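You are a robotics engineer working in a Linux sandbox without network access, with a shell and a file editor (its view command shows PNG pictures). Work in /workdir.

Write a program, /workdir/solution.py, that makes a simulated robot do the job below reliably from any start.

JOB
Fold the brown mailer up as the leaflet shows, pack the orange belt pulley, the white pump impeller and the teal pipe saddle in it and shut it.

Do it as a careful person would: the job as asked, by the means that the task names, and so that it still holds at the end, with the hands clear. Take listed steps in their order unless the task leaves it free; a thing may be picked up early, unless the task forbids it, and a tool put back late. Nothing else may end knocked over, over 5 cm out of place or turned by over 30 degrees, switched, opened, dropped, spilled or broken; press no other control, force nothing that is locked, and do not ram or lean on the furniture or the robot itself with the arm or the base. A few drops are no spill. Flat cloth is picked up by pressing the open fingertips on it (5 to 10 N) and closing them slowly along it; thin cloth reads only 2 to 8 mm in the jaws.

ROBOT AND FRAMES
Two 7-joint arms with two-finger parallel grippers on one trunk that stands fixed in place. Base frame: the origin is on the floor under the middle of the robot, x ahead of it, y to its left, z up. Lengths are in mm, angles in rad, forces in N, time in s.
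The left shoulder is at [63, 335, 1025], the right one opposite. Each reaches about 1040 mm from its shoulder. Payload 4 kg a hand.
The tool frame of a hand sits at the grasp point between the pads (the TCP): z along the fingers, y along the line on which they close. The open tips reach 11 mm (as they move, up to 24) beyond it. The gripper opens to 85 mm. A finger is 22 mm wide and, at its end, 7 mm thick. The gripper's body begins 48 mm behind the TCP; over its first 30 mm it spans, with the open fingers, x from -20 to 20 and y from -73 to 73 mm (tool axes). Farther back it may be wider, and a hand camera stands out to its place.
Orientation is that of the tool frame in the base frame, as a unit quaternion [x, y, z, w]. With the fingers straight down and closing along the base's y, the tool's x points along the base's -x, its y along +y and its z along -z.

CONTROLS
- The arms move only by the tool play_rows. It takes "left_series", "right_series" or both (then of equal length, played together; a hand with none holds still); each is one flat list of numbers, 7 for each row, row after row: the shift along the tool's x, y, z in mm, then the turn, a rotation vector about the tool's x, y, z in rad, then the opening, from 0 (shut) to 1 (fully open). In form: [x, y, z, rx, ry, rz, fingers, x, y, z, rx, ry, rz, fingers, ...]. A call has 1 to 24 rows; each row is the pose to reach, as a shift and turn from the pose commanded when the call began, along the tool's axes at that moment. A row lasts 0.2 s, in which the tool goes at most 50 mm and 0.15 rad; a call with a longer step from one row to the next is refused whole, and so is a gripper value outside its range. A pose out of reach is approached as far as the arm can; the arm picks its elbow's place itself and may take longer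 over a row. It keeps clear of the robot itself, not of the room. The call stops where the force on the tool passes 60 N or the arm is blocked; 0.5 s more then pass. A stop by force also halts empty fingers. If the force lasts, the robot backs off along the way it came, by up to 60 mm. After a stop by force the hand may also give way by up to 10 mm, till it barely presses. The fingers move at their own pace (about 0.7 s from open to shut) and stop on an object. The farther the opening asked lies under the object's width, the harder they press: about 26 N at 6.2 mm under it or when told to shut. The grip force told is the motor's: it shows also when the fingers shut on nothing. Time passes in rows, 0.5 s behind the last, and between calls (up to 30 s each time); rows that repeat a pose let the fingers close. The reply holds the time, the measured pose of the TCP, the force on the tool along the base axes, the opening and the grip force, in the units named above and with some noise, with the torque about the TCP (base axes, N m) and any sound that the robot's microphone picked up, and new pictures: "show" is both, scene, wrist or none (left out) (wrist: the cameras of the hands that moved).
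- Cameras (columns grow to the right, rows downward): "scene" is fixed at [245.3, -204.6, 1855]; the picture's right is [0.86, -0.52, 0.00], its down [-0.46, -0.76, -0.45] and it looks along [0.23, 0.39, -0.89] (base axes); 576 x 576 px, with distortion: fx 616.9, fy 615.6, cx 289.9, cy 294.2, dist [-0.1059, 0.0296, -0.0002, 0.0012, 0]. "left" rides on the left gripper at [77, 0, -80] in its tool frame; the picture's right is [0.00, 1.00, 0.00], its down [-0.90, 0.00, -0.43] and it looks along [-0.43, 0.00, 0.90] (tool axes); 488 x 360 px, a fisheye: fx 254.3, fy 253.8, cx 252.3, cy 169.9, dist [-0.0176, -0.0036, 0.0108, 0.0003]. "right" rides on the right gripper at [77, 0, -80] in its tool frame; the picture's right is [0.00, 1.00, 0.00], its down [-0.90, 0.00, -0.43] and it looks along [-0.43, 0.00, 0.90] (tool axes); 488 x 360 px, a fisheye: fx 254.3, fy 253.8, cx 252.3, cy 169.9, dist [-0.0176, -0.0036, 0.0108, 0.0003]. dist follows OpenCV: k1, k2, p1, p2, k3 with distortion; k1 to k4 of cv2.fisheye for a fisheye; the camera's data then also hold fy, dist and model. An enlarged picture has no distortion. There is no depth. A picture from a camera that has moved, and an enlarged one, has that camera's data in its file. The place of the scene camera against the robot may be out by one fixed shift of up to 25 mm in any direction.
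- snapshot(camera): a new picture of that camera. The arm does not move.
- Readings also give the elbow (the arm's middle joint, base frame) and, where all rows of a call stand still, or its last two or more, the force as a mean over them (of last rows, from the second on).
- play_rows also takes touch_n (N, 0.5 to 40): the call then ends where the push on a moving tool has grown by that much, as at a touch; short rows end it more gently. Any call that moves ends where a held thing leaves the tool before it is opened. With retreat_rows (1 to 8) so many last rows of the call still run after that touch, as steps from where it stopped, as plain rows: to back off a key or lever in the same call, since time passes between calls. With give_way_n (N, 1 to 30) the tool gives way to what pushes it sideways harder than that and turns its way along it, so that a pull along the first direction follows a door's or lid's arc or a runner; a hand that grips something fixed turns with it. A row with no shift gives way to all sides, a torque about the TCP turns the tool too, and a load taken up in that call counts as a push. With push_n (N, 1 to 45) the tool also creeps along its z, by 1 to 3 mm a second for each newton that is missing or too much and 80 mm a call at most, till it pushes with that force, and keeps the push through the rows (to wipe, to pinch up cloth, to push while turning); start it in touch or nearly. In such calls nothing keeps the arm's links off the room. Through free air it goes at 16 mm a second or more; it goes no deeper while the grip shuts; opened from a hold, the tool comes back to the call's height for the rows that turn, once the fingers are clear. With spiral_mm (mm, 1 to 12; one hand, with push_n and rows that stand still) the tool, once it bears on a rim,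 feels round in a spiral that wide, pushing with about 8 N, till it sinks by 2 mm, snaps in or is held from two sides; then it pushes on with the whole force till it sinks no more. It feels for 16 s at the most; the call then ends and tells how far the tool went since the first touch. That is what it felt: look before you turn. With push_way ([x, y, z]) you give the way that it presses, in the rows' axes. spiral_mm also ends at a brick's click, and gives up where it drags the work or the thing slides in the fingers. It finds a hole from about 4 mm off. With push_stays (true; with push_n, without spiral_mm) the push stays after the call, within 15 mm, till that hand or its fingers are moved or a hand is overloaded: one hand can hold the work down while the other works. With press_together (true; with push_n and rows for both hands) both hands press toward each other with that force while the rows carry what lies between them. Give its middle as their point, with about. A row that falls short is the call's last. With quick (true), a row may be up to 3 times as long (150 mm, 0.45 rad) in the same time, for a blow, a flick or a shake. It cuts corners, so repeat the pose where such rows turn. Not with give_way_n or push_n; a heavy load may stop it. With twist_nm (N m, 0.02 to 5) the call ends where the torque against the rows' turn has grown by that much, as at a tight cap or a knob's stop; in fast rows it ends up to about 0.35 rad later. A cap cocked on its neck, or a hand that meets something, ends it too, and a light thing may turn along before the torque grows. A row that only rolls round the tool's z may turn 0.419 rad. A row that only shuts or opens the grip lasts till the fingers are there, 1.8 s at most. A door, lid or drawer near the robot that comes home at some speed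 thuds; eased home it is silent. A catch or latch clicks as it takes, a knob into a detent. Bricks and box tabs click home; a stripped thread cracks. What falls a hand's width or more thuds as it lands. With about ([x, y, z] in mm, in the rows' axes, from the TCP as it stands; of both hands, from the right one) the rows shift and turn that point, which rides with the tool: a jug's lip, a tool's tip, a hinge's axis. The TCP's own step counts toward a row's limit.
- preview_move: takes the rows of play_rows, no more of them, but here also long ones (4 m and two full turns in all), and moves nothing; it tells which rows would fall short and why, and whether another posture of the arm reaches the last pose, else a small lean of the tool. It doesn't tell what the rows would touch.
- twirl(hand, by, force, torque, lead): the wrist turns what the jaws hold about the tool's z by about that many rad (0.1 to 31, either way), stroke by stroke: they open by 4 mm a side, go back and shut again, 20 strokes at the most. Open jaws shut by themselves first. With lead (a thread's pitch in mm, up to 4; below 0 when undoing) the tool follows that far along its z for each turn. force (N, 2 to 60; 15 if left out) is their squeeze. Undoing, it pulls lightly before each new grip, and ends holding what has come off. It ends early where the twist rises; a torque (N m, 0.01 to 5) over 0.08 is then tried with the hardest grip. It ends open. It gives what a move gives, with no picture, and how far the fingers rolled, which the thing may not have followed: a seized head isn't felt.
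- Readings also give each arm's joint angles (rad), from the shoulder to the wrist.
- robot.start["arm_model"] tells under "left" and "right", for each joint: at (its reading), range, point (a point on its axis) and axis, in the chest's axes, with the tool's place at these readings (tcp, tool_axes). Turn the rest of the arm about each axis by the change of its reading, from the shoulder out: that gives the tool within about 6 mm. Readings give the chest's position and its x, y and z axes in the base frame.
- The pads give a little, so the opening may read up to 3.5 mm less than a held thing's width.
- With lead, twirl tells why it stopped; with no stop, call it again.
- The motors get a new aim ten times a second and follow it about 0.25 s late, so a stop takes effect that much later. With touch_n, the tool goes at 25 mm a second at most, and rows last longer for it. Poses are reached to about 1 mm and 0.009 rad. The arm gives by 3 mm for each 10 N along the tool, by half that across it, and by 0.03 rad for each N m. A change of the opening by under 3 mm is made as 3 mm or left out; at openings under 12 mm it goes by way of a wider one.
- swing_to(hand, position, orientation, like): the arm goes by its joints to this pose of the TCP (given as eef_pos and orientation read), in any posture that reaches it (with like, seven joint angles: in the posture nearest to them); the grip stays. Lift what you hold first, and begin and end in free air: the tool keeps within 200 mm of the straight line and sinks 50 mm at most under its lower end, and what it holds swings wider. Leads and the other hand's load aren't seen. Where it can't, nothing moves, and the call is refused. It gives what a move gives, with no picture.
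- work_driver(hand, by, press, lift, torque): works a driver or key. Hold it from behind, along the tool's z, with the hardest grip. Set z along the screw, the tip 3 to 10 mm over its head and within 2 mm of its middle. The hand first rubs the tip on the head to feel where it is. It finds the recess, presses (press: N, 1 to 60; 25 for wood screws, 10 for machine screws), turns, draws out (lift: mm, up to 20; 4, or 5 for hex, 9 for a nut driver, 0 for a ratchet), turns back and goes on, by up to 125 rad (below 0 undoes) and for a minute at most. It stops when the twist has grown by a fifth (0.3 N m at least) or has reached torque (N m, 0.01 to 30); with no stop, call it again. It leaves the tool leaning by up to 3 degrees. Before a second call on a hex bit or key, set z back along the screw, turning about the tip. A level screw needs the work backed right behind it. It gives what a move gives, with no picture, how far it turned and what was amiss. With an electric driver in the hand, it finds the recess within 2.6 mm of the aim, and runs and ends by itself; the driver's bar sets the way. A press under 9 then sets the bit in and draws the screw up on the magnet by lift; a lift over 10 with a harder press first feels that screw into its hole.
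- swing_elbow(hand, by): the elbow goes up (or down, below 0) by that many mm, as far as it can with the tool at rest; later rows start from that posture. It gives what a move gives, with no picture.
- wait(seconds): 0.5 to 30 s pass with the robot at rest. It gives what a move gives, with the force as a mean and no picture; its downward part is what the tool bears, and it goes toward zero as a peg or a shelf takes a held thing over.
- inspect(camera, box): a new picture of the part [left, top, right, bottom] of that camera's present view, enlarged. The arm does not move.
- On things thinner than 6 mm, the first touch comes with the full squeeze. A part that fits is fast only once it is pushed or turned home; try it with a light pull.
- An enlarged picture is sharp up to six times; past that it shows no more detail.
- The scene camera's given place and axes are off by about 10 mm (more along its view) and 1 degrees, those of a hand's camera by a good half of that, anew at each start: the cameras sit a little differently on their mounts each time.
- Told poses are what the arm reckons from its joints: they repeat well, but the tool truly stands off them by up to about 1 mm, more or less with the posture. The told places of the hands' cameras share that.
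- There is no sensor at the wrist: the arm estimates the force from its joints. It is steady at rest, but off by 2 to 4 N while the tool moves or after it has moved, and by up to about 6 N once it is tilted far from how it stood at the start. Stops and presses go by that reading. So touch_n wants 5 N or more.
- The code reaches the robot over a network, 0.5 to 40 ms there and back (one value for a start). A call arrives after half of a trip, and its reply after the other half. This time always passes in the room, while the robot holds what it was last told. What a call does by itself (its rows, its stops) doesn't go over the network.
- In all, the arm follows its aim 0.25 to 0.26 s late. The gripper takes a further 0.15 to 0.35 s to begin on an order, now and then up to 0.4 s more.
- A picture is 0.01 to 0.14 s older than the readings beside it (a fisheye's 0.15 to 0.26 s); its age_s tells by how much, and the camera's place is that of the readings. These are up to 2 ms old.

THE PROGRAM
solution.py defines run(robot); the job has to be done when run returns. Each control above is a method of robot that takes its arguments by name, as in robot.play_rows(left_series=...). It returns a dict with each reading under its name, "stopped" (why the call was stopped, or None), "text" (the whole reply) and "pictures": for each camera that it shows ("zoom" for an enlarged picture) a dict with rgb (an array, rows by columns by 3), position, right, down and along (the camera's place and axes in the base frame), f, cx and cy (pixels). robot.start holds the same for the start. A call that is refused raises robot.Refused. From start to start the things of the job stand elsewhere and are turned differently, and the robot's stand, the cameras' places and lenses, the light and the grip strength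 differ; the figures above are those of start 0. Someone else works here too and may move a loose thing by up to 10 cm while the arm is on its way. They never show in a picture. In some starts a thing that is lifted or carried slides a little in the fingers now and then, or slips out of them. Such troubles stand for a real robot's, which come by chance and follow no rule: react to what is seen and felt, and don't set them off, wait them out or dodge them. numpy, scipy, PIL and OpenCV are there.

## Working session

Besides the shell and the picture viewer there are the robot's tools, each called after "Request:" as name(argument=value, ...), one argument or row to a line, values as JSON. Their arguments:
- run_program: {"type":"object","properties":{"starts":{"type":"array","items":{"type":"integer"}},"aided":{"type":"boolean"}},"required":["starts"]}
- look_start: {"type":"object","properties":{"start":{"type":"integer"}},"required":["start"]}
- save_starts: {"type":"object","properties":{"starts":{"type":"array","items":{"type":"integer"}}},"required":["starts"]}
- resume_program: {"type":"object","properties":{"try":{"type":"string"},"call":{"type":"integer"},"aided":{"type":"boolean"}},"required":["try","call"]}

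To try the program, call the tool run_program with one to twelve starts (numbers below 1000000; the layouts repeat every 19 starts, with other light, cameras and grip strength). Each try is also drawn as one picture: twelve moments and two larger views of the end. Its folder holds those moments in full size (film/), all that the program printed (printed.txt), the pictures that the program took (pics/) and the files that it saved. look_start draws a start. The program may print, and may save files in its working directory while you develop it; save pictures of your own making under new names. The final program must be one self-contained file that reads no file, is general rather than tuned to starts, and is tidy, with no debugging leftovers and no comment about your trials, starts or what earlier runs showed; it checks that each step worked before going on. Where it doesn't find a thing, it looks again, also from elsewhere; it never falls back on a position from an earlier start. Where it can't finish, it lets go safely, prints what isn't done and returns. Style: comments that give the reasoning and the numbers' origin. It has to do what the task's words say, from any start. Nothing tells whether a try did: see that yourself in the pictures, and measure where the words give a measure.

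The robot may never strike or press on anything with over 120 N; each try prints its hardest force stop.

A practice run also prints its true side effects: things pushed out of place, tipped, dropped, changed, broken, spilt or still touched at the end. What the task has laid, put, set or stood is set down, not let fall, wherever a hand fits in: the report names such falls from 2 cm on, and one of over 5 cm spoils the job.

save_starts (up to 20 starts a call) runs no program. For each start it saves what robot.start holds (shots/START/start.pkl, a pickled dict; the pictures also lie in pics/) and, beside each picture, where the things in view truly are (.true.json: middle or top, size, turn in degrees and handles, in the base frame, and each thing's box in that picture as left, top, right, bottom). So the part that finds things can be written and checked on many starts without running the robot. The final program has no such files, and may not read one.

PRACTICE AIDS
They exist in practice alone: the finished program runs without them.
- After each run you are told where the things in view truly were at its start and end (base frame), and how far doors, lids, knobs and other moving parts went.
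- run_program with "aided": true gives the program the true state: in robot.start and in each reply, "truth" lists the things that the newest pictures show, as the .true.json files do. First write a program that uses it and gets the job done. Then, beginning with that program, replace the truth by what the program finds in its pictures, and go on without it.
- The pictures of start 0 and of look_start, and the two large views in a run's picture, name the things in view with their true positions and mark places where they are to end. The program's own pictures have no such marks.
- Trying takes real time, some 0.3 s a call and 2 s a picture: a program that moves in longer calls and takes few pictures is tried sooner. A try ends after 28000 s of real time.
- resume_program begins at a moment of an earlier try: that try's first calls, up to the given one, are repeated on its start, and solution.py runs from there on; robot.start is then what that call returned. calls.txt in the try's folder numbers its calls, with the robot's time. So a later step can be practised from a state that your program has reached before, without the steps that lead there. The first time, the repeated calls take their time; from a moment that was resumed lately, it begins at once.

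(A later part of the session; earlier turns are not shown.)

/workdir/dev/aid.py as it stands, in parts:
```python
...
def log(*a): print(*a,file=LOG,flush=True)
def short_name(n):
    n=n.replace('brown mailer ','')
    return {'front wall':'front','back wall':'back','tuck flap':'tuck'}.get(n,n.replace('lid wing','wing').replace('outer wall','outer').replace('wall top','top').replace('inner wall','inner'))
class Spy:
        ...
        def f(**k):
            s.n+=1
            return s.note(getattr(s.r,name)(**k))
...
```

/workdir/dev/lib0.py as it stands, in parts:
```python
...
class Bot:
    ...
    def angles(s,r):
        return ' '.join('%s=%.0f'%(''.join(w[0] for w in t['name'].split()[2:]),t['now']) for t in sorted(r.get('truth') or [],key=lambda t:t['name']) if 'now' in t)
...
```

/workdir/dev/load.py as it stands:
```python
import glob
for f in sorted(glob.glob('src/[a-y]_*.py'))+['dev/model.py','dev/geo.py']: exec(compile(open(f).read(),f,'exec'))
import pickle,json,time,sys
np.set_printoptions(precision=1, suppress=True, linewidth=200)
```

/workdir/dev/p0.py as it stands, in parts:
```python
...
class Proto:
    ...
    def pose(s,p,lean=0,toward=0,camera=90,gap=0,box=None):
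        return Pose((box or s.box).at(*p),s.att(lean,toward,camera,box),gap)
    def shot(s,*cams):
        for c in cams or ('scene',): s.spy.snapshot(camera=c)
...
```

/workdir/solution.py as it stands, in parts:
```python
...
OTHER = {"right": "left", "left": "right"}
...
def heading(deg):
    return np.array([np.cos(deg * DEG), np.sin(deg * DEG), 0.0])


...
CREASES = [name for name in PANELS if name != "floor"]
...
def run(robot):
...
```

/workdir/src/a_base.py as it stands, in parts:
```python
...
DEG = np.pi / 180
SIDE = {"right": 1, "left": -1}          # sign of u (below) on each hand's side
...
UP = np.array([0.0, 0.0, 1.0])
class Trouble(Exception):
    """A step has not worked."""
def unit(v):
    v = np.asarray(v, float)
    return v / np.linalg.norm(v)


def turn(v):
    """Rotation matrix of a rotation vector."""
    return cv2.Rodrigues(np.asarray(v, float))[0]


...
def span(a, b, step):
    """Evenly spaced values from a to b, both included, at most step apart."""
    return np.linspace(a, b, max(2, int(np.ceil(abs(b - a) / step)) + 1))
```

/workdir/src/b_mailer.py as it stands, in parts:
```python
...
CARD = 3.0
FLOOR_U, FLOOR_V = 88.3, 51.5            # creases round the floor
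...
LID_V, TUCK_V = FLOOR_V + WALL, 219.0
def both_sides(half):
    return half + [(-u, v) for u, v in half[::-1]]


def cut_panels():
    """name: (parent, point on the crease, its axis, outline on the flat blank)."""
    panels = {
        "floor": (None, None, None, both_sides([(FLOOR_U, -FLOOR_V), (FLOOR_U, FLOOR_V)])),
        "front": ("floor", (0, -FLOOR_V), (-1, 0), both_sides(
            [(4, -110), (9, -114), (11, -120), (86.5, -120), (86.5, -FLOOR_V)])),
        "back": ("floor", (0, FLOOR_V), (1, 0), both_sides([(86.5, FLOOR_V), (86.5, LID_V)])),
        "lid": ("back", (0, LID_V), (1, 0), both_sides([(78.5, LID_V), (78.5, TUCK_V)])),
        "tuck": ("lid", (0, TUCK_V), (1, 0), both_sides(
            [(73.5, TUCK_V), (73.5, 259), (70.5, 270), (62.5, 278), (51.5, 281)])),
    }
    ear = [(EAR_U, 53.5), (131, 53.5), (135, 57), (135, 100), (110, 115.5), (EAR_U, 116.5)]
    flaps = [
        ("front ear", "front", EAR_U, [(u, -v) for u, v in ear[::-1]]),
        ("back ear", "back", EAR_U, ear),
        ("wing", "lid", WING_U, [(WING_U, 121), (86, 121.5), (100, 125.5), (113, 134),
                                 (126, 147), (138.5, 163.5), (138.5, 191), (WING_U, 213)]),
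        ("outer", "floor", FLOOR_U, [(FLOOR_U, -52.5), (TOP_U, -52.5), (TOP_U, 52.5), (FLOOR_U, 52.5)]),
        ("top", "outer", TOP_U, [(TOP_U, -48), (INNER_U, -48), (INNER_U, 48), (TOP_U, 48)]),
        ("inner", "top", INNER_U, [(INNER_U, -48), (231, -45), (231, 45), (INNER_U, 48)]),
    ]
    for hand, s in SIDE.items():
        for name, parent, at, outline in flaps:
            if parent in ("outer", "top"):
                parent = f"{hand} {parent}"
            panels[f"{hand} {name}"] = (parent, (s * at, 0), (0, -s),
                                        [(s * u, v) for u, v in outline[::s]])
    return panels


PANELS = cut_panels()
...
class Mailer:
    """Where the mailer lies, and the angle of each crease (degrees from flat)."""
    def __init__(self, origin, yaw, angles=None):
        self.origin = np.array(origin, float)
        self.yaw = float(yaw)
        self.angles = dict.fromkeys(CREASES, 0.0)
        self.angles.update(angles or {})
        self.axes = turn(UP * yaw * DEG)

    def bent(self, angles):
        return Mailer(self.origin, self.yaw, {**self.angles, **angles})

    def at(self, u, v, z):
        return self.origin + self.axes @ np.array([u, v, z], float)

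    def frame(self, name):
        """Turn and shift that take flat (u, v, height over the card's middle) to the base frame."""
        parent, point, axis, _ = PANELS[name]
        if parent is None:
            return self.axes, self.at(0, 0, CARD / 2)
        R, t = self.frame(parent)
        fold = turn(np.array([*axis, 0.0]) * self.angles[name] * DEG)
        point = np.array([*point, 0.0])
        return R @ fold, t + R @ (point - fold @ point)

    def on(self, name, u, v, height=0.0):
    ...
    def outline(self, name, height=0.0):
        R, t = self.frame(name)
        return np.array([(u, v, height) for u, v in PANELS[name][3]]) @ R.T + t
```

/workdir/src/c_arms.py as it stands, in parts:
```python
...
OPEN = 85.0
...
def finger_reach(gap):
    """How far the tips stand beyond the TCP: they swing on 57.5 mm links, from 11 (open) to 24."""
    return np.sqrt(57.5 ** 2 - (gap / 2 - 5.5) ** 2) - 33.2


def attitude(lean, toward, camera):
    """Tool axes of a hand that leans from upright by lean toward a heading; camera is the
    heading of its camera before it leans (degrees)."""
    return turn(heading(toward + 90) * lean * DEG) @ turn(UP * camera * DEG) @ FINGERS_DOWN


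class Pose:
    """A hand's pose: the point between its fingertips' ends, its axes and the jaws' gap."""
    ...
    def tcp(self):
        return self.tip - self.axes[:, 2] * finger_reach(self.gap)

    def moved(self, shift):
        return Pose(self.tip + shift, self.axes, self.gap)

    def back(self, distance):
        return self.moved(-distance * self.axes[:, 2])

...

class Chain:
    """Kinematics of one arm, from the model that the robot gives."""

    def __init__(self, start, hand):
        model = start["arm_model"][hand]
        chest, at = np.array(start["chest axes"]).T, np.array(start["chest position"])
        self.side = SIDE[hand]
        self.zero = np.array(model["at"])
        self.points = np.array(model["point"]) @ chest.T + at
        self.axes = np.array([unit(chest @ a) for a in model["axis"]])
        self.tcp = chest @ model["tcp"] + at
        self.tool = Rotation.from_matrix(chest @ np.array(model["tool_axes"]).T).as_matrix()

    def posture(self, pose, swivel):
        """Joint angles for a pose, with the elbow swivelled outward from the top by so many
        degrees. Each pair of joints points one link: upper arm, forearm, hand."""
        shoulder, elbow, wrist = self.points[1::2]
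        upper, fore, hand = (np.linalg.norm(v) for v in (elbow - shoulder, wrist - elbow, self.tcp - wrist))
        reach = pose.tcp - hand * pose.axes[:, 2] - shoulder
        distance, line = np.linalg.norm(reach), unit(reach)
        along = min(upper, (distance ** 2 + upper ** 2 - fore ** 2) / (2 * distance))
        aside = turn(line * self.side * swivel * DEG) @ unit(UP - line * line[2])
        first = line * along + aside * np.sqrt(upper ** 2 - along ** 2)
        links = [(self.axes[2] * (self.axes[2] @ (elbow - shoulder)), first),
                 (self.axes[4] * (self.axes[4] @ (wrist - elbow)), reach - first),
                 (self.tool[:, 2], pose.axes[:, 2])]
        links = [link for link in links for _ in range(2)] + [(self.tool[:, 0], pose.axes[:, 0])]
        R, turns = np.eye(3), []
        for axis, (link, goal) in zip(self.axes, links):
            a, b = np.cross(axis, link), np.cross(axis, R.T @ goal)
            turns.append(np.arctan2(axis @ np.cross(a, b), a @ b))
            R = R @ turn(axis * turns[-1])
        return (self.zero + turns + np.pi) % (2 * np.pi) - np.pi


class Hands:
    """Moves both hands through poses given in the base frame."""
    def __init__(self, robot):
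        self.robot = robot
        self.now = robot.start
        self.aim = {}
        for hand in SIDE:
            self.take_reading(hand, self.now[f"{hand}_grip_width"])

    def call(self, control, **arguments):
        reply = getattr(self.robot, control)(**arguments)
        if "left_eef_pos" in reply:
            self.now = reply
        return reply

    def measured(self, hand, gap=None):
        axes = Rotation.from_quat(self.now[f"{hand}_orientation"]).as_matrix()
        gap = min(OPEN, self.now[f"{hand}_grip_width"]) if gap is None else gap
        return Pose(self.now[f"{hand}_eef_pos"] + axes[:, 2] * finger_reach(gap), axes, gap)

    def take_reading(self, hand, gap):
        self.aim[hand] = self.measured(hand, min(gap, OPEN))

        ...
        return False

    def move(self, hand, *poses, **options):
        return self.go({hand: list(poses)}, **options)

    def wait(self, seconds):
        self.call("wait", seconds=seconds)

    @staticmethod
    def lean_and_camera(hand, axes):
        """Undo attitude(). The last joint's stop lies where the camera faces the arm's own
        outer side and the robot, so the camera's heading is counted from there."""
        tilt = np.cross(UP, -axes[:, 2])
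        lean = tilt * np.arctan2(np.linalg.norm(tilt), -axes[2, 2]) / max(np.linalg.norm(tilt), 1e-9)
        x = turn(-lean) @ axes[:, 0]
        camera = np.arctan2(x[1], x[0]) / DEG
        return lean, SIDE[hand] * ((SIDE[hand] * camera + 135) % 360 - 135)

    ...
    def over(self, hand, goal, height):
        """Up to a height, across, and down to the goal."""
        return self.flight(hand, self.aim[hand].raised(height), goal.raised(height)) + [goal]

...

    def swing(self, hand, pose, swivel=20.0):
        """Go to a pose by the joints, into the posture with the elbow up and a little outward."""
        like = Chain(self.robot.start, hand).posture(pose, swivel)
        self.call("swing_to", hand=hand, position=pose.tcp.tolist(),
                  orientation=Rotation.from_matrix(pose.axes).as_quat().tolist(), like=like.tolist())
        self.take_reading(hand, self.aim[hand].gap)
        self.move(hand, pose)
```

View /workdir/pics/v.png

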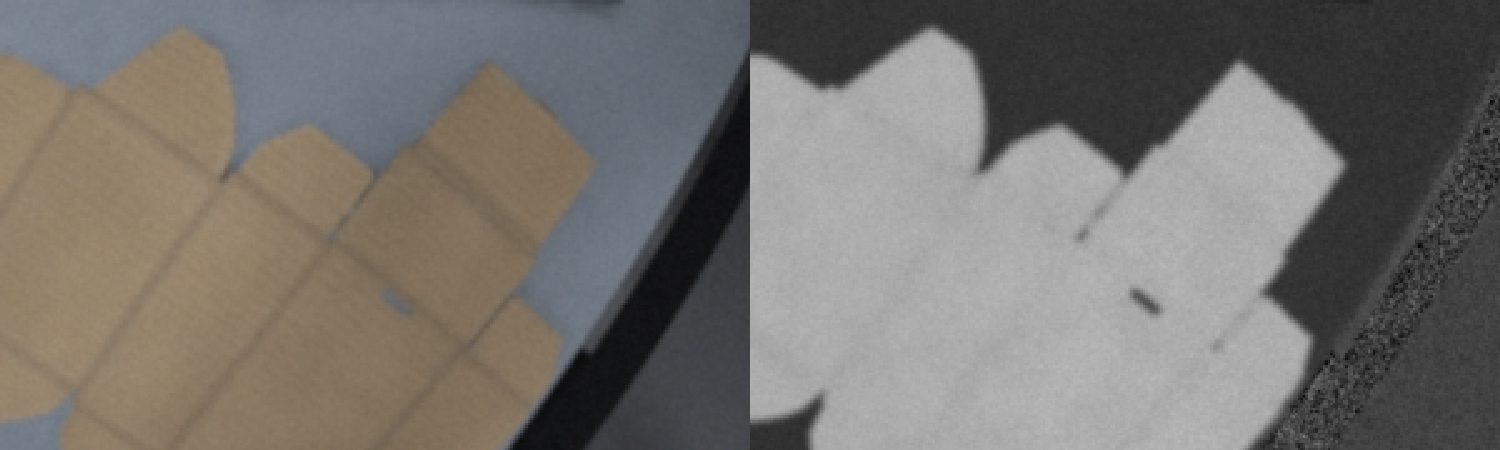

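```bash
cd /workdir && python3 - <<'E'
s=open('src/b_mailer.py').read()
s=s.replace("""        "front": ("floor", (0, -FLOOR_V), (-1, 0), both_sides(
            [(4, -110), (9, -114), (11, -120), (86.5, -120), (86.5, -FLOOR_V)])),
""","""        "front": ("floor", (0, -FLOOR_V), (-1, 0), both_sides([(86.5, -LID_V), (86.5, -FLOOR_V)])),
""")
s=s.replace("""        self.axes = turn(UP * yaw * DEG)

""","""        self.axes = turn(UP * self.yaw * DEG)
        self.frames = {"floor": (self.axes, self.at(0, 0, CARD / 2))}

""")
s=s.replace("""        parent, point, axis, _ = PANELS[name]
        if parent is None:
            return self.axes, self.at(0, 0, CARD / 2)
        R, t = self.frame(parent)
        fold = turn(np.array([*axis, 0.0]) * self.angles[name] * DEG)
        point = np.array([*point, 0.0])
        return R @ fold, t + R @ (point - fold @ point)
""","""        if name not in self.frames:
            parent, point, axis, _ = PANELS[name]
            R, t = self.frame(parent)
            fold = turn(np.array([*axis, 0.0]) * self.angles[name] * DEG)
            point = np.array([*point, 0.0])
            self.frames[name] = R @ fold, t + R @ (point - fold @ point)
        return self.frames[name]
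""")
s=s.replace("""    def at(self, u, v, z):""","""    def moved(self, shift, yaw=0.0):
        return Mailer(self.origin + shift, self.yaw + yaw, self.angles)

    def at(self, u, v, z):""")
s+='''
    def corners(self):
        """The corners of each panel, on both of its faces."""
        return [np.vstack([self.outline(name, h * CARD / 2) for h in (1, -1)]) for name in PANELS]
'''
open('src/b_mailer.py','w').write(s)
E
cat > src/d_eyes.py <<'E'


# ------------------------------------------------------------------ pictures
# Colours are taken relative to the bare table and divided by brightness, so light and shade
# drop out. "Warm" is red less blue: card 0.49, pulley 1.1, impeller 0.1, saddle -0.6.

CARD_WARM = 0.49


def hand_balls(pose):
    """Rows of x, y, z, radius: balls that cover a hand, with some room for a camera's error."""
    half, tip = pose.gap / 2, finger_reach(pose.gap)
    balls = [(0, 0, -85, 34), (83, 0, -92, 28), (55, 0, -165, 55)]
    balls += [(0, 0, z, 52) for z in range(-125, -330, -40)]
    for s in (1, -1):
        balls += [(0, s * (half + 3), tip - back, 15) for back in (6, 18, 30)]
        balls += [(0, s * (half + 16), tip - 50, 23), (0, s * (half / 2 + 28), -62, 27)]
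    balls = np.array(balls, float)
    return np.c_[balls[:, :3] @ pose.axes.T + pose.tcp, balls[:, 3]]


class Camera:
    """What is learnt about a hand's camera: its colour cast, and the error of its mount
    (a shift in mm and a turn in degrees, in the camera's own axes)."""

    def __init__(self):
        self.cast = None
        self.mount = np.zeros(6)


class Picture:
    def __init__(self, shot, camera, balls):
        self.shot, self.camera = shot, camera
        rgb = shot["rgb"].astype(np.float32)
        if camera.cast is None:
            # The first picture shows mostly table, which is brighter than the floor.
            lit = rgb[rgb.mean(2) > np.median(rgb.mean(2))] + 1
            warm = (lit[:, 0] - lit[:, 2]) / lit.mean(1)
            table = np.median(lit[warm < np.percentile(warm, 30) + 0.1], axis=0)
            camera.cast = (table / table.mean()).astype(np.float32)
        rgb /= camera.cast
        self.bright = rgb.mean(2) + 4        # the 4 keeps the grain of black parts from counting
        self.warm = (rgb[..., 0] - rgb[..., 2]) / self.bright
        self.green = (rgb[..., 1] - (rgb[..., 0] + rgb[..., 2]) / 2) / self.bright
        self.clear = self.clear_of(balls)

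    def place(self, mount=None):
        """The camera's true position and axes."""
        mount = self.camera.mount if mount is None else mount
        told = np.array([self.shot[axis] for axis in ("right", "down", "along")]).T
        return self.shot["position"] + told @ mount[:3], told @ turn(mount[3:] * DEG)

    def pixels(self, rays):
        """Where rays, in the camera's axes, meet the fisheye picture."""
        out = np.hypot(rays[..., 0], rays[..., 1]) + 1e-9
        angle = np.arctan2(out, rays[..., 2])
        scale = angle * np.polyval([*self.shot["dist"][::-1], 1], np.minimum(angle, 1.3) ** 2) / out
        return ((rays[..., 0] * scale * self.shot["f"] + self.shot["cx"]).astype(np.float32),
                (rays[..., 1] * scale * self.shot["fy"] + self.shot["cy"]).astype(np.float32))

    def clear_of(self, balls):
        """1 where neither the robot nor the lens's dark rim is in the way."""
        position, axes = self.place()
        rows, columns = np.indices(self.bright.shape)
        x, y = (columns - self.shot["cx"]) / self.shot["f"], (rows - self.shot["cy"]) / self.shot["fy"]
        angle = np.hypot(x, y)
        rays = np.dstack([x * np.sinc(angle / np.pi), y * np.sinc(angle / np.pi), np.cos(angle)])
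        clear = angle < 1.0
        for ball in balls:
            middle = (ball[:3] - position) @ axes
            if middle @ middle > (ball[3] + 5) ** 2:        # not the camera's own ball
                clear &= rays @ middle < np.sqrt(middle @ middle - ball[3] ** 2)
        return clear.astype(np.float32)

    def sample(self, points, *layers):
        """The layers' values at a grid of points of the base frame."""
        position, axes = self.place()
        at = self.pixels((points - position) @ axes)
        return [cv2.remap(layer, *at, cv2.INTER_LINEAR) for layer in layers]


class Silhouette:
    """The card in a picture, redrawn without distortion round the place where the mailer is
    thought to be, at one pixel for so many of the camera's."""

    def __init__(self, picture, mailer, coarse, margin):
        self.picture, self.focal = picture, picture.shot["f"] / coarse
        position, axes = picture.place()
        rays = (np.vstack(mailer.corners()) - position) @ axes
        ahead = unit((rays / np.linalg.norm(rays, axis=1)[:, None]).mean(0))
        across = unit(np.cross([0, 1, 0], ahead))
        self.aim = np.array([across, np.cross(ahead, across), ahead]).T
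        flat = rays @ self.aim
        flat = flat[:, :2] / np.maximum(flat[:, 2:], 1)
        room = margin / np.linalg.norm(rays, axis=1).mean()
        self.corner, far = np.maximum(flat.min(0) - room, -1.4), np.minimum(flat.max(0) + room, 1.4)
        x, y = np.meshgrid(*(np.arange(a, b, 1 / self.focal) for a, b in zip(self.corner, far)))
        at = picture.pixels(np.dstack([x, y, np.ones_like(x)]) @ self.aim.T)
        known = picture.clear * (picture.warm < 1.7 * CARD_WARM)
        layers = np.dstack([np.clip(picture.warm / CARD_WARM * 1.6 - 0.3, 0, 1), known])
        layers = cv2.remap(cv2.blur(layers, (coarse | 1, coarse | 1)), *at, cv2.INTER_LINEAR)
        self.card, self.known = layers[..., 0], layers[..., 1] > 0.9

    def drawn(self, corners, mount=None):
        """The model's silhouette, drawn three times as fine and shrunk, for smooth edges."""
        position, axes = self.picture.place(mount)
        canvas = np.zeros(np.multiply(self.card.shape, 3), np.uint8)
        for points in corners:
            rays = (points - position) @ axes @ self.aim
            at = (rays[:, :2] / np.maximum(rays[:, 2:], 10) - self.corner) * self.focal * 3 + 1
            cv2.fillConvexPoly(canvas, cv2.convexHull(np.int32(at * 16)), 255, shift=4)
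        return cv2.resize(canvas, self.card.shape[::-1], interpolation=cv2.INTER_AREA) / np.float32(255)

    def misfit(self, corners, mount=None):
        return cv2.GaussianBlur((self.drawn(corners, mount) - self.card) * self.known, (0, 0), 1.2).ravel()


def cost(views, mailer):
    corners = mailer.corners()
    return sum(np.square(view.misfit(corners)).sum() for view in views)


def search_pose(pictures, mailer, reach, yaws):
    """The best of a coarse grid of poses round the given one."""
    views = [Silhouette(picture, mailer, 8, reach + 150) for picture in pictures]
    shifts = span(-reach, reach, 30)
    return min((mailer.moved([x, y, 0], yaw) for x in shifts for y in shifts for yaw in yaws),
               key=lambda candidate: cost(views, candidate))


def search_angles(pictures, mailer, creases):
    """Try each crease over its whole range. One that hardly shows keeps its expected angle."""
    views = [Silhouette(picture, mailer, 2, 80) for picture in pictures]
    for name in creases:
        expected = mailer.angles[name]
        mailer = min((mailer.bent({name: angle}) for angle in [expected, *range(-10, 125, 10)]),
                     key=lambda m: cost(views, m) + 0.3 * abs(m.angles[name] - expected))
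    return mailer


def fit(pictures, mailer, creases=(), height=False, cameras=(), levels=(6, 3, 1)):
    """Gauss-Newton fit of the mailer's pose and the named creases to its silhouettes, from coarse
    to fine; if asked, also of the table's height and the cameras' mounts."""
    n = 4 + len(creases)
    step = np.r_[0.7, 0.7, 0.7, 0.25, [0.8] * len(creases), ([0.7] * 3 + [0.15] * 3) * len(cameras)]
    doubt = np.r_[50, 50, 50, 20, [12] * len(creases), ([4] * 3 + [0.5] * 3) * len(cameras)]
    x = np.r_[np.zeros(n), np.ravel([camera.mount for camera in cameras])]

    def model(x):
        return mailer.moved(x[:3], x[3]).bent({c: mailer.angles[c] + a for c, a in zip(creases, x[4:])})

    for coarse in levels:
        views = [Silhouette(picture, model(x), coarse, 10 + 8 * coarse) for picture in pictures]
        for _ in range(4 if coarse > 1 else 3):
            normal, pull = np.diag(doubt ** -2.0), x * doubt ** -2.0
            for view in views:
                own = [j for k, camera in enumerate(cameras) if camera is view.picture.camera
                       for j in range(n + 6 * k, n + 6 * k + 6)]
                free = [j for j in range(n) if j != 2 or height] + own

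                def misfit(x):
                    return view.misfit(model(x).corners(), x[own] if own else None)

                nudges = np.diag(step * coarse)[free]
                slopes = np.array([(misfit(x + d) - misfit(x - d)) / (2 * d.sum()) for d in nudges])
                normal[np.ix_(free, free)] += slopes @ slopes.T
                pull[free] += slopes @ misfit(x)
            x -= np.linalg.solve(normal, pull)
            for k, camera in enumerate(cameras):
                camera.mount = x[n + 6 * k:n + 6 * k + 6].copy()
    return model(x)


def agreement(picture, mailer):
    """The share of the model's outline that has card just inside it and none just outside."""
    view = Silhouette(picture, mailer, 1, 20)
    shape = np.uint8(view.drawn(mailer.corners()) > 0.5)
    inside, outside = (cv2.distanceTransform(mask, cv2.DIST_L2, 3) for mask in (shape, 1 - shape))
    rim = (np.abs(inside + outside - 4.5) < 1) & view.known
    return 2 * np.mean((view.card[rim] > 0.5) == (shape[rim] > 0)) - 1 if rim.sum() > 400 else 0.0
E
cat > dev/pk.py <<'E'
exec(open('dev/load.py').read())
def robot_balls(now):
    B=[]
    for h in SIDE:
        ax=Rotation.from_quat(now[h+'_orientation']).as_matrix(); g=min(85,now[h+'_grip_width'])
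        P=Pose(now[h+'_eef_pos']+ax[:,2]*finger_reach(g),ax,g); B.append(hand_balls(P))
        B.append(np.c_[np.linspace(P.back(334).tip,now[h+'_elbow'],6),[70]*6])
    return np.vstack(B)
def overlay(pic,m=None):
    im=(255*(pic.shot['rgb'][...,::-1]/255.)**0.8).astype(np.uint8).copy(); im[pic.clear<0.5,2]=np.minimum(255,im[pic.clear<0.5,2]+60.)
    if m is not None:
        pos,ax=pic.place()
        for n in PANELS:
            o=m.outline(n,1.5); o=np.vstack([np.linspace(a,b,6) for a,b in zip(o,np.roll(o,-1,0))])
            cv2.polylines(im,[np.int32(np.c_[pic.pixels((o-pos)@ax)]*16)],True,(0,255,0),1,cv2.LINE_AA,4)
    return im
def sheet(ims,cols,name='pics/v.png',k=1):
    ims=list(ims); h=max(i.shape[0] for i in ims); w=max(i.shape[1] for i in ims); ims=[cv2.copyMakeBorder(i,0,h-i.shape[0],0,w-i.shape[1],0) for i in ims]
    while len(ims)%cols: ims.append(ims[0]*0)
    o=np.vstack([np.hstack(ims[i:i+cols]) for i in range(0,len(ims),cols)]); cv2.imwrite(name,cv2.resize(o,None,fx=k,fy=k,interpolation=cv2.INTER_AREA))
E
cat > dev/t8.py <<'E'
exec(open('dev/pk.py').read())
np.set_printoptions(precision=2)
D=pickle.load(open('runs/056_start20/pics.pkl','rb')); cams={h:Camera() for h in SIDE}
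t=time.time()
P=[Picture(p,cams[p['hand']],robot_balls(p['now'])) for p in D['pics']]; print(time.time()-t,[c.cast for c in cams.values()])
m=search_pose(P[:2],Mailer([420,120,750],0),120,range(0,360,15)); print(m.origin,m.yaw,time.time()-t)
m=fit(P[:2],m,height=True); print(m.origin,m.yaw,time.time()-t,[agreement(p,m) for p in P])
m=fit(P,m,height=True,cameras=list(cams.values()),levels=(3,1)); print(m.origin,m.yaw,time.time()-t,[round(agreement(p,m),2) for p in P]); print([c.mount for c in cams.values()])
for p in P:
    k=fit([p],m,height=True,levels=(1,)); print(k.origin-m.origin,round(k.yaw-m.yaw,2))
sheet([overlay(p,m) for p in P[:6]],3)
E
python3 dev/t8.py
```

```text
0.5588204860687256 [array([0.92, 0.99, 1.09], dtype=float32), array([0.93, 1.  , 1.08], dtype=float32)]
[330.  30. 750.] 270.0 3.8192949295043945
[343.94  43.27 747.56] 263.7503100651586 4.165297269821167 [np.float64(0.7953189536484626), np.float64(1.0), np.float64(0.4610161554671037), np.float64(0.5549391935139749), np.float64(0.3579545454545454), np.float64(0.9827420901246404), np.float64(0.8611949305974653), np.float64(0.5542216886754703)]
[348.71  46.49 741.32] 263.88230420569175 6.800306797027588 [np.float64(1.0), np.float64(1.0), np.float64(0.99), np.float64(0.99), np.float64(0.99), np.float64(0.99), np.float64(0.99), np.float64(0.99)]
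[array([ 7.18,  0.9 , -9.43,  0.04,  0.01, -0.08]), array([-5.36, -3.39,  4.54,  0.13,  0.12, -0.22])]
[-0.24  4.68 -3.95] 0.14
[-0.31 -3.36 -1.18] -0.01
[-0.05  0.65 -0.51] 0.01
[ 1.04 -0.01  0.2 ] -0.05
[ 0.41  0.27 -0.1 ] 0.01
[-0.37  0.49 -0.42] 0.01
[-0.2  -0.9  -0.04] -0.06
[-0.56  0.25 -0.07] -0.07
```

View /workdir/pics/v.png

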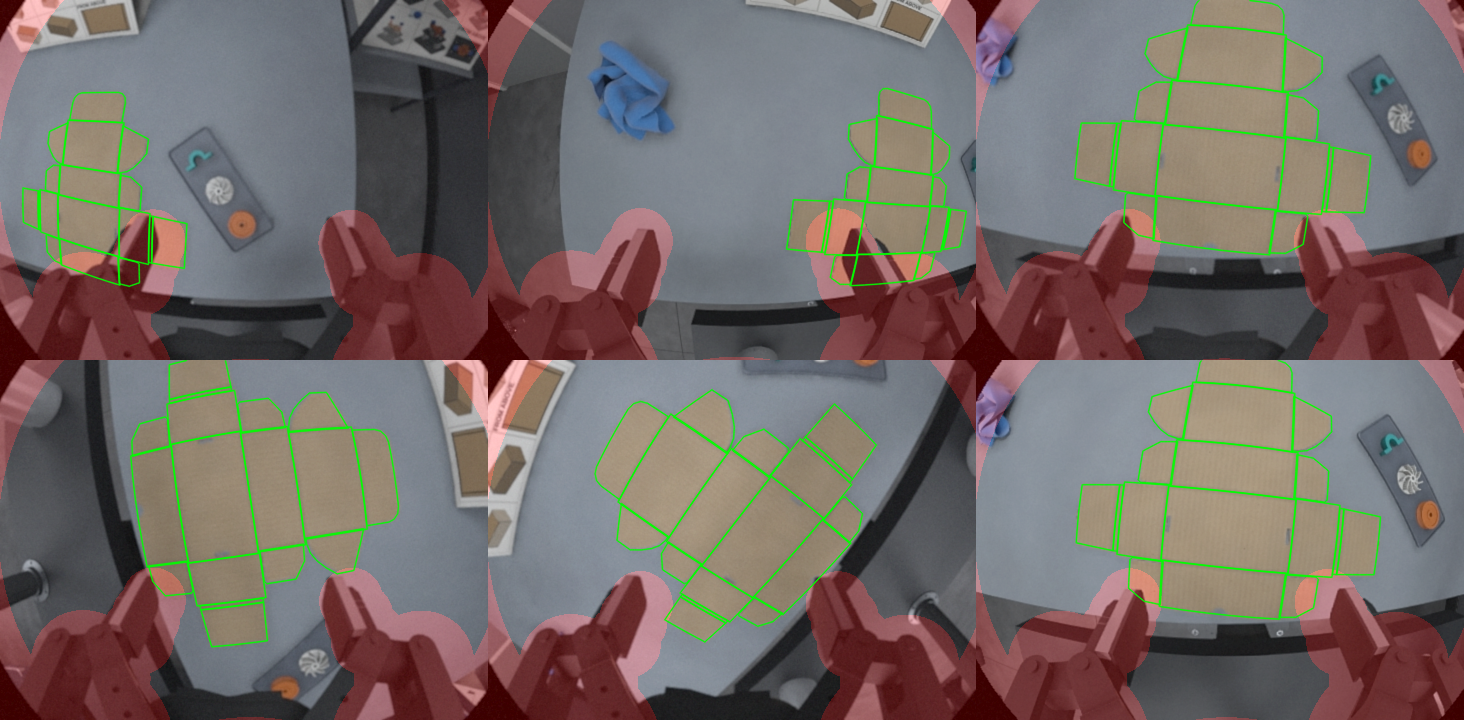

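```bash
cd /workdir && python3 - <<'E'
s=open('src/d_eyes.py').read()
s=s.replace("balls = [(0, 0, -85, 34), (83","balls = [(0, 0, -75, 36), (83")
s+='''

def grid(xs, ys, z):
    """Points of a level plane; the first index runs along x, the second along y."""
    return np.stack(np.meshgrid(xs, ys, [z], indexing="ij"), -1)[:, :, 0]


def front_edge(pictures, mailer, y):
    """x of the table's near edge about y: the first sharp fall in brightness toward the robot."""
    xs, found = np.arange(mailer.origin[0] + 60, 100, -1.0), []
    for picture in pictures:
        bright, warm, clear = picture.sample(grid(xs, np.arange(y - 200, y + 200, 5.0), mailer.origin[2]),
                                             picture.bright, picture.warm, picture.clear)
        level = np.log(cv2.blur(bright, (1, 3)) + 1)
        fall = level[:-4] - level[4:]
        bare = cv2.erode(np.uint8((clear > 0.9) & (np.abs(warm) < 0.25) | (clear > 0.9) & (bright < 40)),
                         np.ones((15, 1), np.uint8))[2:-2]
        for column, seen in zip((fall * bare).T, bare.T):
            first = np.argmax(column > 0.15)
            if column[first] > 0.15 and seen[max(first - 3, 0):first + 6].all():
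                found.append(xs[first + 2 + np.argmax(column[first:first + 6])])
    # Rims of other things give scattered answers; the edge gives the same one all along.
    found = np.array(found)
    votes = [np.sum(np.abs(found - x) < 3) for x in found]
    if max(votes, default=0) < 25:
        raise Trouble("the table's edge was not seen")
    return np.median(found[np.abs(found - found[np.argmax(votes)]) < 3])


class Room:
    """How far each spot of the table is from the nearest thing other than the mailer. The table
    is plain and its shadows are soft, so any sharp contour counts as a thing."""

    CELL = 4.0

    def __init__(self, pictures, mailer, edge):
        self.xs, self.ys = np.arange(100, 1000, self.CELL), np.arange(-600, 800, self.CELL)
        points = grid(self.xs, self.ys, mailer.origin[2])
        blank = np.zeros(points.shape[:2], np.uint8)
        for corners in mailer.corners():
            cv2.fillConvexPoly(blank, cv2.convexHull(np.int32(self.cells(corners)[:, ::-1])), 1)
        wide = np.ones((7, 7), np.uint8)
        taken = np.zeros_like(blank)
        for picture in pictures:
            bright, warm, clear = picture.sample(points, picture.bright, picture.warm, picture.clear)
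            contour = sum(cv2.morphologyEx(cv2.blur(layer, (2, 2)), cv2.MORPH_GRADIENT, np.ones((3, 3)))
                          for layer in (np.log(bright + 1), 0.5 * warm))
            taken |= (contour > 0.2) & (cv2.erode(clear, wide) > 0.9)
        taken[(cv2.dilate(blank, wide) > 0) | (points[..., 0] < edge + 12)] = 0
        self.distance = cv2.distanceTransform(1 - taken, cv2.DIST_L2, 3) * self.CELL

    def cells(self, points):
        return np.rint((points[..., :2] - [self.xs[0], self.ys[0]]) / self.CELL).astype(int)

    def clearance(self, points):
        cells = np.clip(self.cells(points), 0, np.subtract(self.distance.shape, 1))
        return self.distance[cells[..., 0], cells[..., 1]].min()


PART_HEIGHT = 16.0
PARTS = {"orange belt pulley": 46.0, "white pump impeller": 48.0, "teal pipe saddle": 23.0}  # width to grip


def find_part(picture, name, near, reach, top):
    """Middle and heading of a part whose top is at the given height, or None. The search runs
    over a square round near, drawn from above at 1.5 mm a pixel."""
    xs, ys = (np.arange(c - reach - 40, c + reach + 40, 1.5) for c in near[:2])
    points = grid(xs, ys, top - 4)
    bright, warm, green, clear = picture.sample(points, picture.bright, picture.warm, picture.green,
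                                                picture.clear)
    if "orange" in name:
        mask, area = (warm > 0.78) & (green < -0.08), 1900
    elif "teal" in name:
        mask, area = (warm < -0.2) & (green > 0.16), 750
    else:
        # Vanes and their shadows make the impeller the only colourless thing that is rough all over.
        rough = cv2.blur(np.abs(cv2.Laplacian(cv2.blur(np.log(bright + 1), (2, 2)), -1, ksize=3)), (5, 5))
        ground = cv2.medianBlur(np.uint8(np.clip(bright, 0, 255)), 71)
        mask, area = (np.abs(warm - 0.1) < 0.15) & ((bright > 1.12 * ground) | (warm > 0.06) & (rough > 0.15)), 1900
    mask = np.uint8(mask & (clear > 0.9))
    if area > 1000:
        disc = lambda size: cv2.getStructuringElement(cv2.MORPH_ELLIPSE, (size, size))
        mask = cv2.morphologyEx(cv2.morphologyEx(mask, cv2.MORPH_CLOSE, disc(5)), cv2.MORPH_OPEN, disc(13))
    best = None
    for contour in cv2.findContours(mask, cv2.RETR_EXTERNAL, cv2.CHAIN_APPROX_NONE)[0]:
        (column, row), sides, angle = cv2.minAreaRect(contour)
        long, short = np.sort(sides)[::-1] * 1.5
        error = abs(long - 50) + abs(short - PARTS[name])
        hidden = cv2.dilate(cv2.drawContours(np.zeros_like(mask), [contour], 0, 1), np.ones((5, 5))) * (clear < 0.9)
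        if error < 22 and not hidden.any() and (best is None or error < best[0]):
            middle = np.array([xs[0] + 1.5 * row, ys[0] + 1.5 * column, top])
            best = error, middle, 90 - angle - 90 * (sides[0] < sides[1])
    return best and best[1:]
'''
open('src/d_eyes.py','w').write(s)
E
cat >> dev/t8.py <<'E'
e=front_edge(P,m,100); print('edge',e,[front_edge([p],m,100) for p in P[2:]])
R=Room(P,m,e); print(time.time()-t)
for n in PARTS: print(n,[(r[0].round(1).tolist(),round(r[1])) if r else None for r in (find_part(p,n,[500,-200],250,760) for p in P[:6:2])])
im=np.clip(R.distance*3,0,255).astype(np.uint8)[::-1,::-1]; cv2.imwrite('pics/v.png',cv2.resize(im,None,fx=2,fy=2))
E
python3 dev/t8.py | tail -5
```

```text
[ 1.04 -0.01  0.2 ] -0.05
[ 0.41  0.27 -0.1 ] 0.01
[-0.37  0.49 -0.42] 0.01
[-0.2  -0.9  -0.04] -0.06
[-0.56  0.25 -0.07] -0.07Traceback (most recent call last):
  File "/workdir/dev/t8.py", line 12, in <module>
    e=front_edge(P,m,100); print('edge',e,[front_edge([p],m,100) for p in P[2:]])
                                           ~~~~~~~~~~^^^^^^^^^^^
  File "src/d_eyes.py", line 206, in front_edge
    raise Trouble("the table's edge was not seen")
Trouble: the table's edge was not seen
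```

View /workdir/pics/v.png

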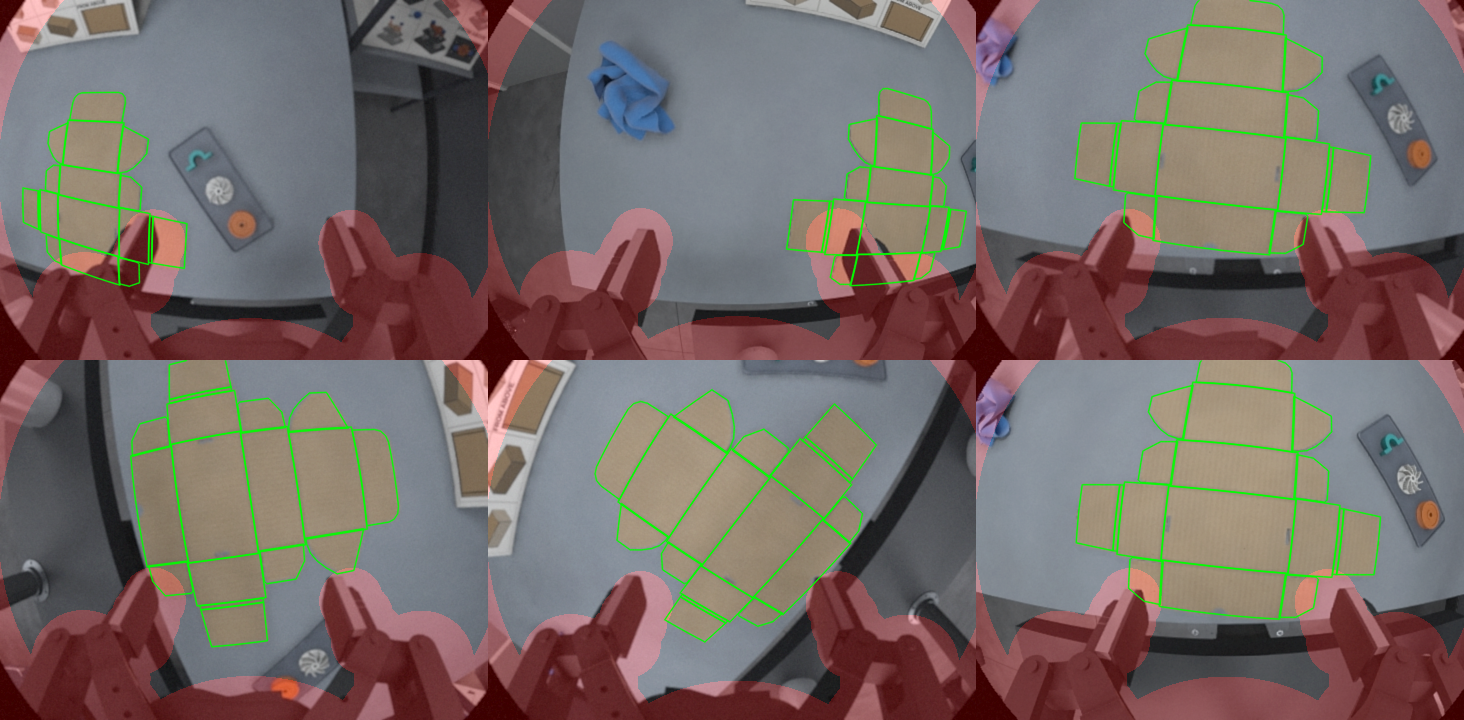

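```bash
cd /workdir && python3 - <<'E'
s=open('src/c_arms.py').read()
i=s.index("    @staticmethod\n    def lean_and_camera")
old_tail=s[i:]
open('dev/oldhands.py','w').write("\nclass Hands(Hands):\n"+old_tail[:old_tail.index("    def swing(")])
s=s[:i]+'''    def swing(self, hand, pose):
        """Go to a pose by the joints. Rows alone let the elbow drift into a joint's stop, so each
        piece of work begins in a known posture: elbow up and a little outward."""
        for swivel in (25, 45, 5):
            try:
                self.call("swing_to", hand=hand, position=pose.tcp.tolist(),
                          orientation=Rotation.from_matrix(pose.axes).as_quat().tolist(),
                          like=self.chains[hand].posture(pose, swivel).tolist())
                break
            except self.robot.Refused as refusal:
                print(f"{hand} arm cannot swing: {refusal}")
        self.take_reading(hand, self.aim[hand].gap)
        self.move(hand, pose)

    def balls(self):
        """Balls that cover both hands and forearms."""
        balls = []
        for hand in SIDE:
            pose = self.measured(hand)
            forearm = np.linspace(self.chains[hand].wrist(pose), self.now[f"{hand}_elbow"], 6)
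            balls += [hand_balls(pose), np.c_[forearm, [70] * 6]]
        return np.vstack(balls)
'''
s=s.replace("""        self.now = robot.start
        self.aim = {}
""","""        self.now = robot.start
        self.chains = {hand: Chain(robot.start, hand) for hand in SIDE}
        self.aim = {}
""")
s=s.replace('''    def posture(self, pose, swivel):''','''    def wrist(self, pose):
        return pose.tcp - np.linalg.norm(self.tcp - self.points[5]) * pose.axes[:, 2]

    def slack(self, pose):
        """How far the wrist is inside its range, 250 to 730 mm from the shoulder."""
        return 240 - abs(np.linalg.norm(self.wrist(pose) - self.points[1]) - 490)

    def posture(self, pose, swivel):''')
s=s.replace("""        upper, fore, hand = (np.linalg.norm(v) for v in (elbow - shoulder, wrist - elbow, self.tcp - wrist))
        reach = pose.tcp - hand * pose.axes[:, 2] - shoulder
""","""        upper, fore = np.linalg.norm(elbow - shoulder), np.linalg.norm(wrist - elbow)
        reach = self.wrist(pose) - shoulder
""")
d=open('src/d_eyes.py').read()
a=d.index("def hand_balls"); b=d.index("class Camera")
s=s.replace("class Chain:", d[a:b]+"class Chain:")
open('src/d_eyes.py','w').write(d[:a]+d[b:])
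s=s.replace("def hand_balls",'''def gaze(eye, target, camera):
    """The pose of an open hand whose camera, at eye, has target a little above the picture's
    middle, where the fingers do not hide it."""
    axes = attitude(0, 0, camera)
    ray, wanted = axes @ [-np.sin(16 * DEG), 0, np.cos(16 * DEG)], unit(target - eye)
    axis = np.cross(ray, wanted)
    axes = turn(axis * np.arccos(ray @ wanted) / np.linalg.norm(axis)) @ axes
    return Pose(eye + axes @ [-77, 0, 80 + finger_reach(OPEN)], axes, OPEN)


def hand_balls''',1)
open('src/c_arms.py','w').write(s)
E
cat > src/f_job.py <<'E'


# ------------------------------------------------------------------- the job

USUAL_TABLE = 750.0                      # only a first guess; the height is measured


class Job:
    def __init__(self, robot):
        self.hands = Hands(robot)
        self.cameras = {hand: Camera() for hand in SIDE}
        self.box = self.room = self.edge = None

    def photo(self, hand):
        self.hands.wait(0.5)             # a picture may be a quarter of a second old
        shot = self.hands.call("snapshot", camera=hand)["pictures"][hand]
        return Picture(shot, self.cameras[hand], self.hands.balls())

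    def station(self, hand, axes=attitude(0, 0, 0), gap=OPEN):
        """A place out at the hand's own side of the mailer and higher than it, where the arm may
        swing. A hand that leans outward stays nearer."""
        out = np.array([0.0, -SIDE[hand], 0.0])
        tip = self.box.origin + out * (380 + 120 * axes[:, 2] @ out) + UP * 270
        tip[0] = np.clip(tip[0], 400, 470)
        return Pose(tip, axes, gap)

    def survey(self):
        """Find the blank, the table's height and edge and the free room, and calibrate the cameras."""
        hands = self.hands
        for height in (440, 520):
            wide = []
            for hand, s in SIDE.items():
                spot = np.array([480, 70 - s * 220, USUAL_TABLE])
                hands.swing(hand, gaze(spot + [-40, -s * 80, height], spot, 0))
            wide = [self.photo(hand) for hand in SIDE]
            self.box = fit(wide, find_blank(wide), height=True)
            if max(agreement(picture, self.box) for picture in wide) > 0.3:
                break
        else:
            raise Trouble("the flat mailer was not found")
        # Seen with the hand turned three ways, the blank shows how each camera is mounted.
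        near, middle = [], self.box.at(0, 50, 0)
        for hand, s in SIDE.items():
            hands.swing(OTHER[hand], self.station(OTHER[hand]))
            home = unit((hands.chains[hand].points[1] - middle) * [1, 1, 0])
            for camera in (0, -s * 65, s * 85):
                for nearer in range(40, 300, 20):
                    pose = gaze(middle + UP * 350 + home * nearer + heading(camera) * 30, middle, camera)
                    if hands.chains[hand].slack(pose) > 30:
                        break
                hands.swing(hand, pose)
                near.append(self.photo(hand))
        hands.swing("left", self.station("left"))
        self.box = fit(near, self.box, height=True, cameras=list(self.cameras.values()))
        self.edge = front_edge(wide + near, self.box, 120)
        self.room = Room(wide + near, self.box, self.edge)
E
python3 - <<'E'
s=open('/workdir/src/d_eyes.py').read()
s=s.replace('''def front_edge(''','''def find_blank(pictures):
    """A rough pose of the flat blank: the biggest patch of card, tried every way round."""
    points = grid(np.arange(150, 900, 6.0), np.arange(-500, 700, 6.0), USUAL_TABLE)
    card = np.zeros(points.shape[:2], np.uint8)
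    for picture in pictures:
        warm, clear = picture.sample(points, picture.warm, picture.clear)
        card |= (np.abs(warm - CARD_WARM) < 0.2) & (clear > 0.9)
    depth = cv2.GaussianBlur(np.float32(card), (0, 0), 15)
    middle = points[np.unravel_index(depth.argmax(), depth.shape)]
    # The card's middle lies about 50 mm from the floor panel's, toward the lid.
    views = [Silhouette(picture, Mailer(middle, 0), 8, 200) for picture in pictures]
    rough = min((Mailer(middle - 50 * heading(yaw + 90), yaw) for yaw in range(-270, 90, 10)),
                key=lambda candidate: cost(views, candidate))
    return search_pose(pictures, rough, 30, (-10, 0, 10))


def front_edge(''')
s=s.replace("CARD_WARM = 0.49\n","CARD_WARM = 0.49\nUSUAL_TABLE = 750.0                      # only a first guess; the height is measured\n")
open('/workdir/src/d_eyes.py','w').write(s)
s=open('/workdir/src/f_job.py').read()
s=s.replace("USUAL_TABLE = 750.0                      # only a first guess; the height is measured\n\n","")
open('/workdir/src/f_job.py','w').write(s)
E
cat > dev/drv.py <<'E'

# ---- dev driver
import time,traceback,glob,os
PICS=[]
_photo=Job.photo
def photo(self,hand):
    p=_photo(self,hand); PICS.append(dict(shot=p.shot,hand=hand,balls=self.hands.balls(),n=SPY.n,truth={k:v for k,v in SPY.T.items()},seen=set(SPY.seen),mount=self.cameras[hand].mount.copy(),box=self.box and (self.box.origin,self.box.yaw,self.box.angles))); return p
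Job.photo=photo
def st(tag):
    if 'brown mailer' in SPY.T: SPY.st(tag)
    else: log('#%d'%SPY.n,tag)
def err(job):
    if 'brown mailer' not in SPY.T or job.box is None: return ''
    m=SPY.mailer(); b=job.box
    return 'err %s %.1f %s'%((m.axes.T@(b.origin-m.origin)).round(1).tolist(),b.yaw-m.yaw,{n:round(b.angles[n]-m.angles[n]) for n in CREASES if abs(b.angles[n]-m.angles[n])>2.5 and n in SPY.seen})
def plain(x):
    if type(x).__name__ in('Pose','Mailer','Camera','Room'): return ('@'+type(x).__name__,{k:plain(v) for k,v in x.__dict__.items()})
    if isinstance(x,dict): return {k:plain(v) for k,v in x.items()}
    if isinstance(x,list): return [plain(v) for v in x]
    return x
def unplain(x):
    if isinstance(x,tuple) and len(x)==2 and isinstance(x[0],str) and x[0][:1]=='@':
        c=globals()[x[0][1:]]; o=c.__new__(c); o.__dict__.update({k:unplain(v) for k,v in x[1].items()}); return o
    if isinstance(x,dict): return {k:unplain(v) for k,v in x.items()}
    if isinstance(x,list): return [unplain(v) for v in x]
    return x
def drive(robot,stages,resume=None):
    global SPY,JOB
    SPY=Spy(robot); JOB=job=Job(SPY)
    if resume:
        S=unplain(pickle.load(open(glob.glob('/workdir/runs/%s*/state_%d.pkl'%resume)[0],'rb'))); SPY.n=resume[1]; SPY.T={**S.pop('T'),**SPY.T}; job.hands.aim=S.pop('aim'); job.__dict__.update(S)
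    try:
        for s in stages:
            s=s if isinstance(s,tuple) else (s,)
            t=time.time(); getattr(job,s[0])(*s[1:]); st('== '+' '.join(map(str,s))+' %.0fs '%(time.time()-t)+err(job))
            pickle.dump(plain({**{k:v for k,v in job.__dict__.items() if k!='hands'},'aim':job.hands.aim,'T':SPY.T}),open('state_%d.pkl'%SPY.n,'wb'))
    except Exception as e:
        st('FAILED'); log(''.join(traceback.format_exc().splitlines(True)[-9:]) if not isinstance(e,Trouble) else repr(e)+' '+' '.join(f.name+':%d'%f.lineno for f in traceback.extract_tb(e.__traceback__)))
    pickle.dump(PICS,open('pics.pkl','wb'))
E
cat > mk2.sh <<'E'
#!/bin/bash
# usage: mk2.sh "python list of stages" ["('057_start3',call)"]
(cat src/[a-y]_*.py dev/model.py dev/geo.py dev/aid.py dev/drv.py; echo "def run(robot): drive(robot,$1,${2:-None})") > solution.py; python3 -m py_compile solution.py
E
chmod +x mk2.sh; ./mk2.sh "['survey']"
cat > lg.sh <<'E'
#!/bin/bash
# lg.sh [s|a] [grep pattern]: logs of the newest run (all its starts)
n=$(ls runs | tail -1 | cut -d_ -f1); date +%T
for d in runs/${n}_*; do echo "--- $d"
if [ "$1" = s ]; then sed -E 's/ (rfe|rbe|lfe|lbe|ro|lo|rt|lt|ri|li)[=~][0-9]+//g' $d/log.txt; else cat $d/log.txt; fi | grep -E "${2:-.}" | cut -c1-330; head -c 600 $d/printed.txt 2>/dev/null; done
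E
```

```text
(no output)
```

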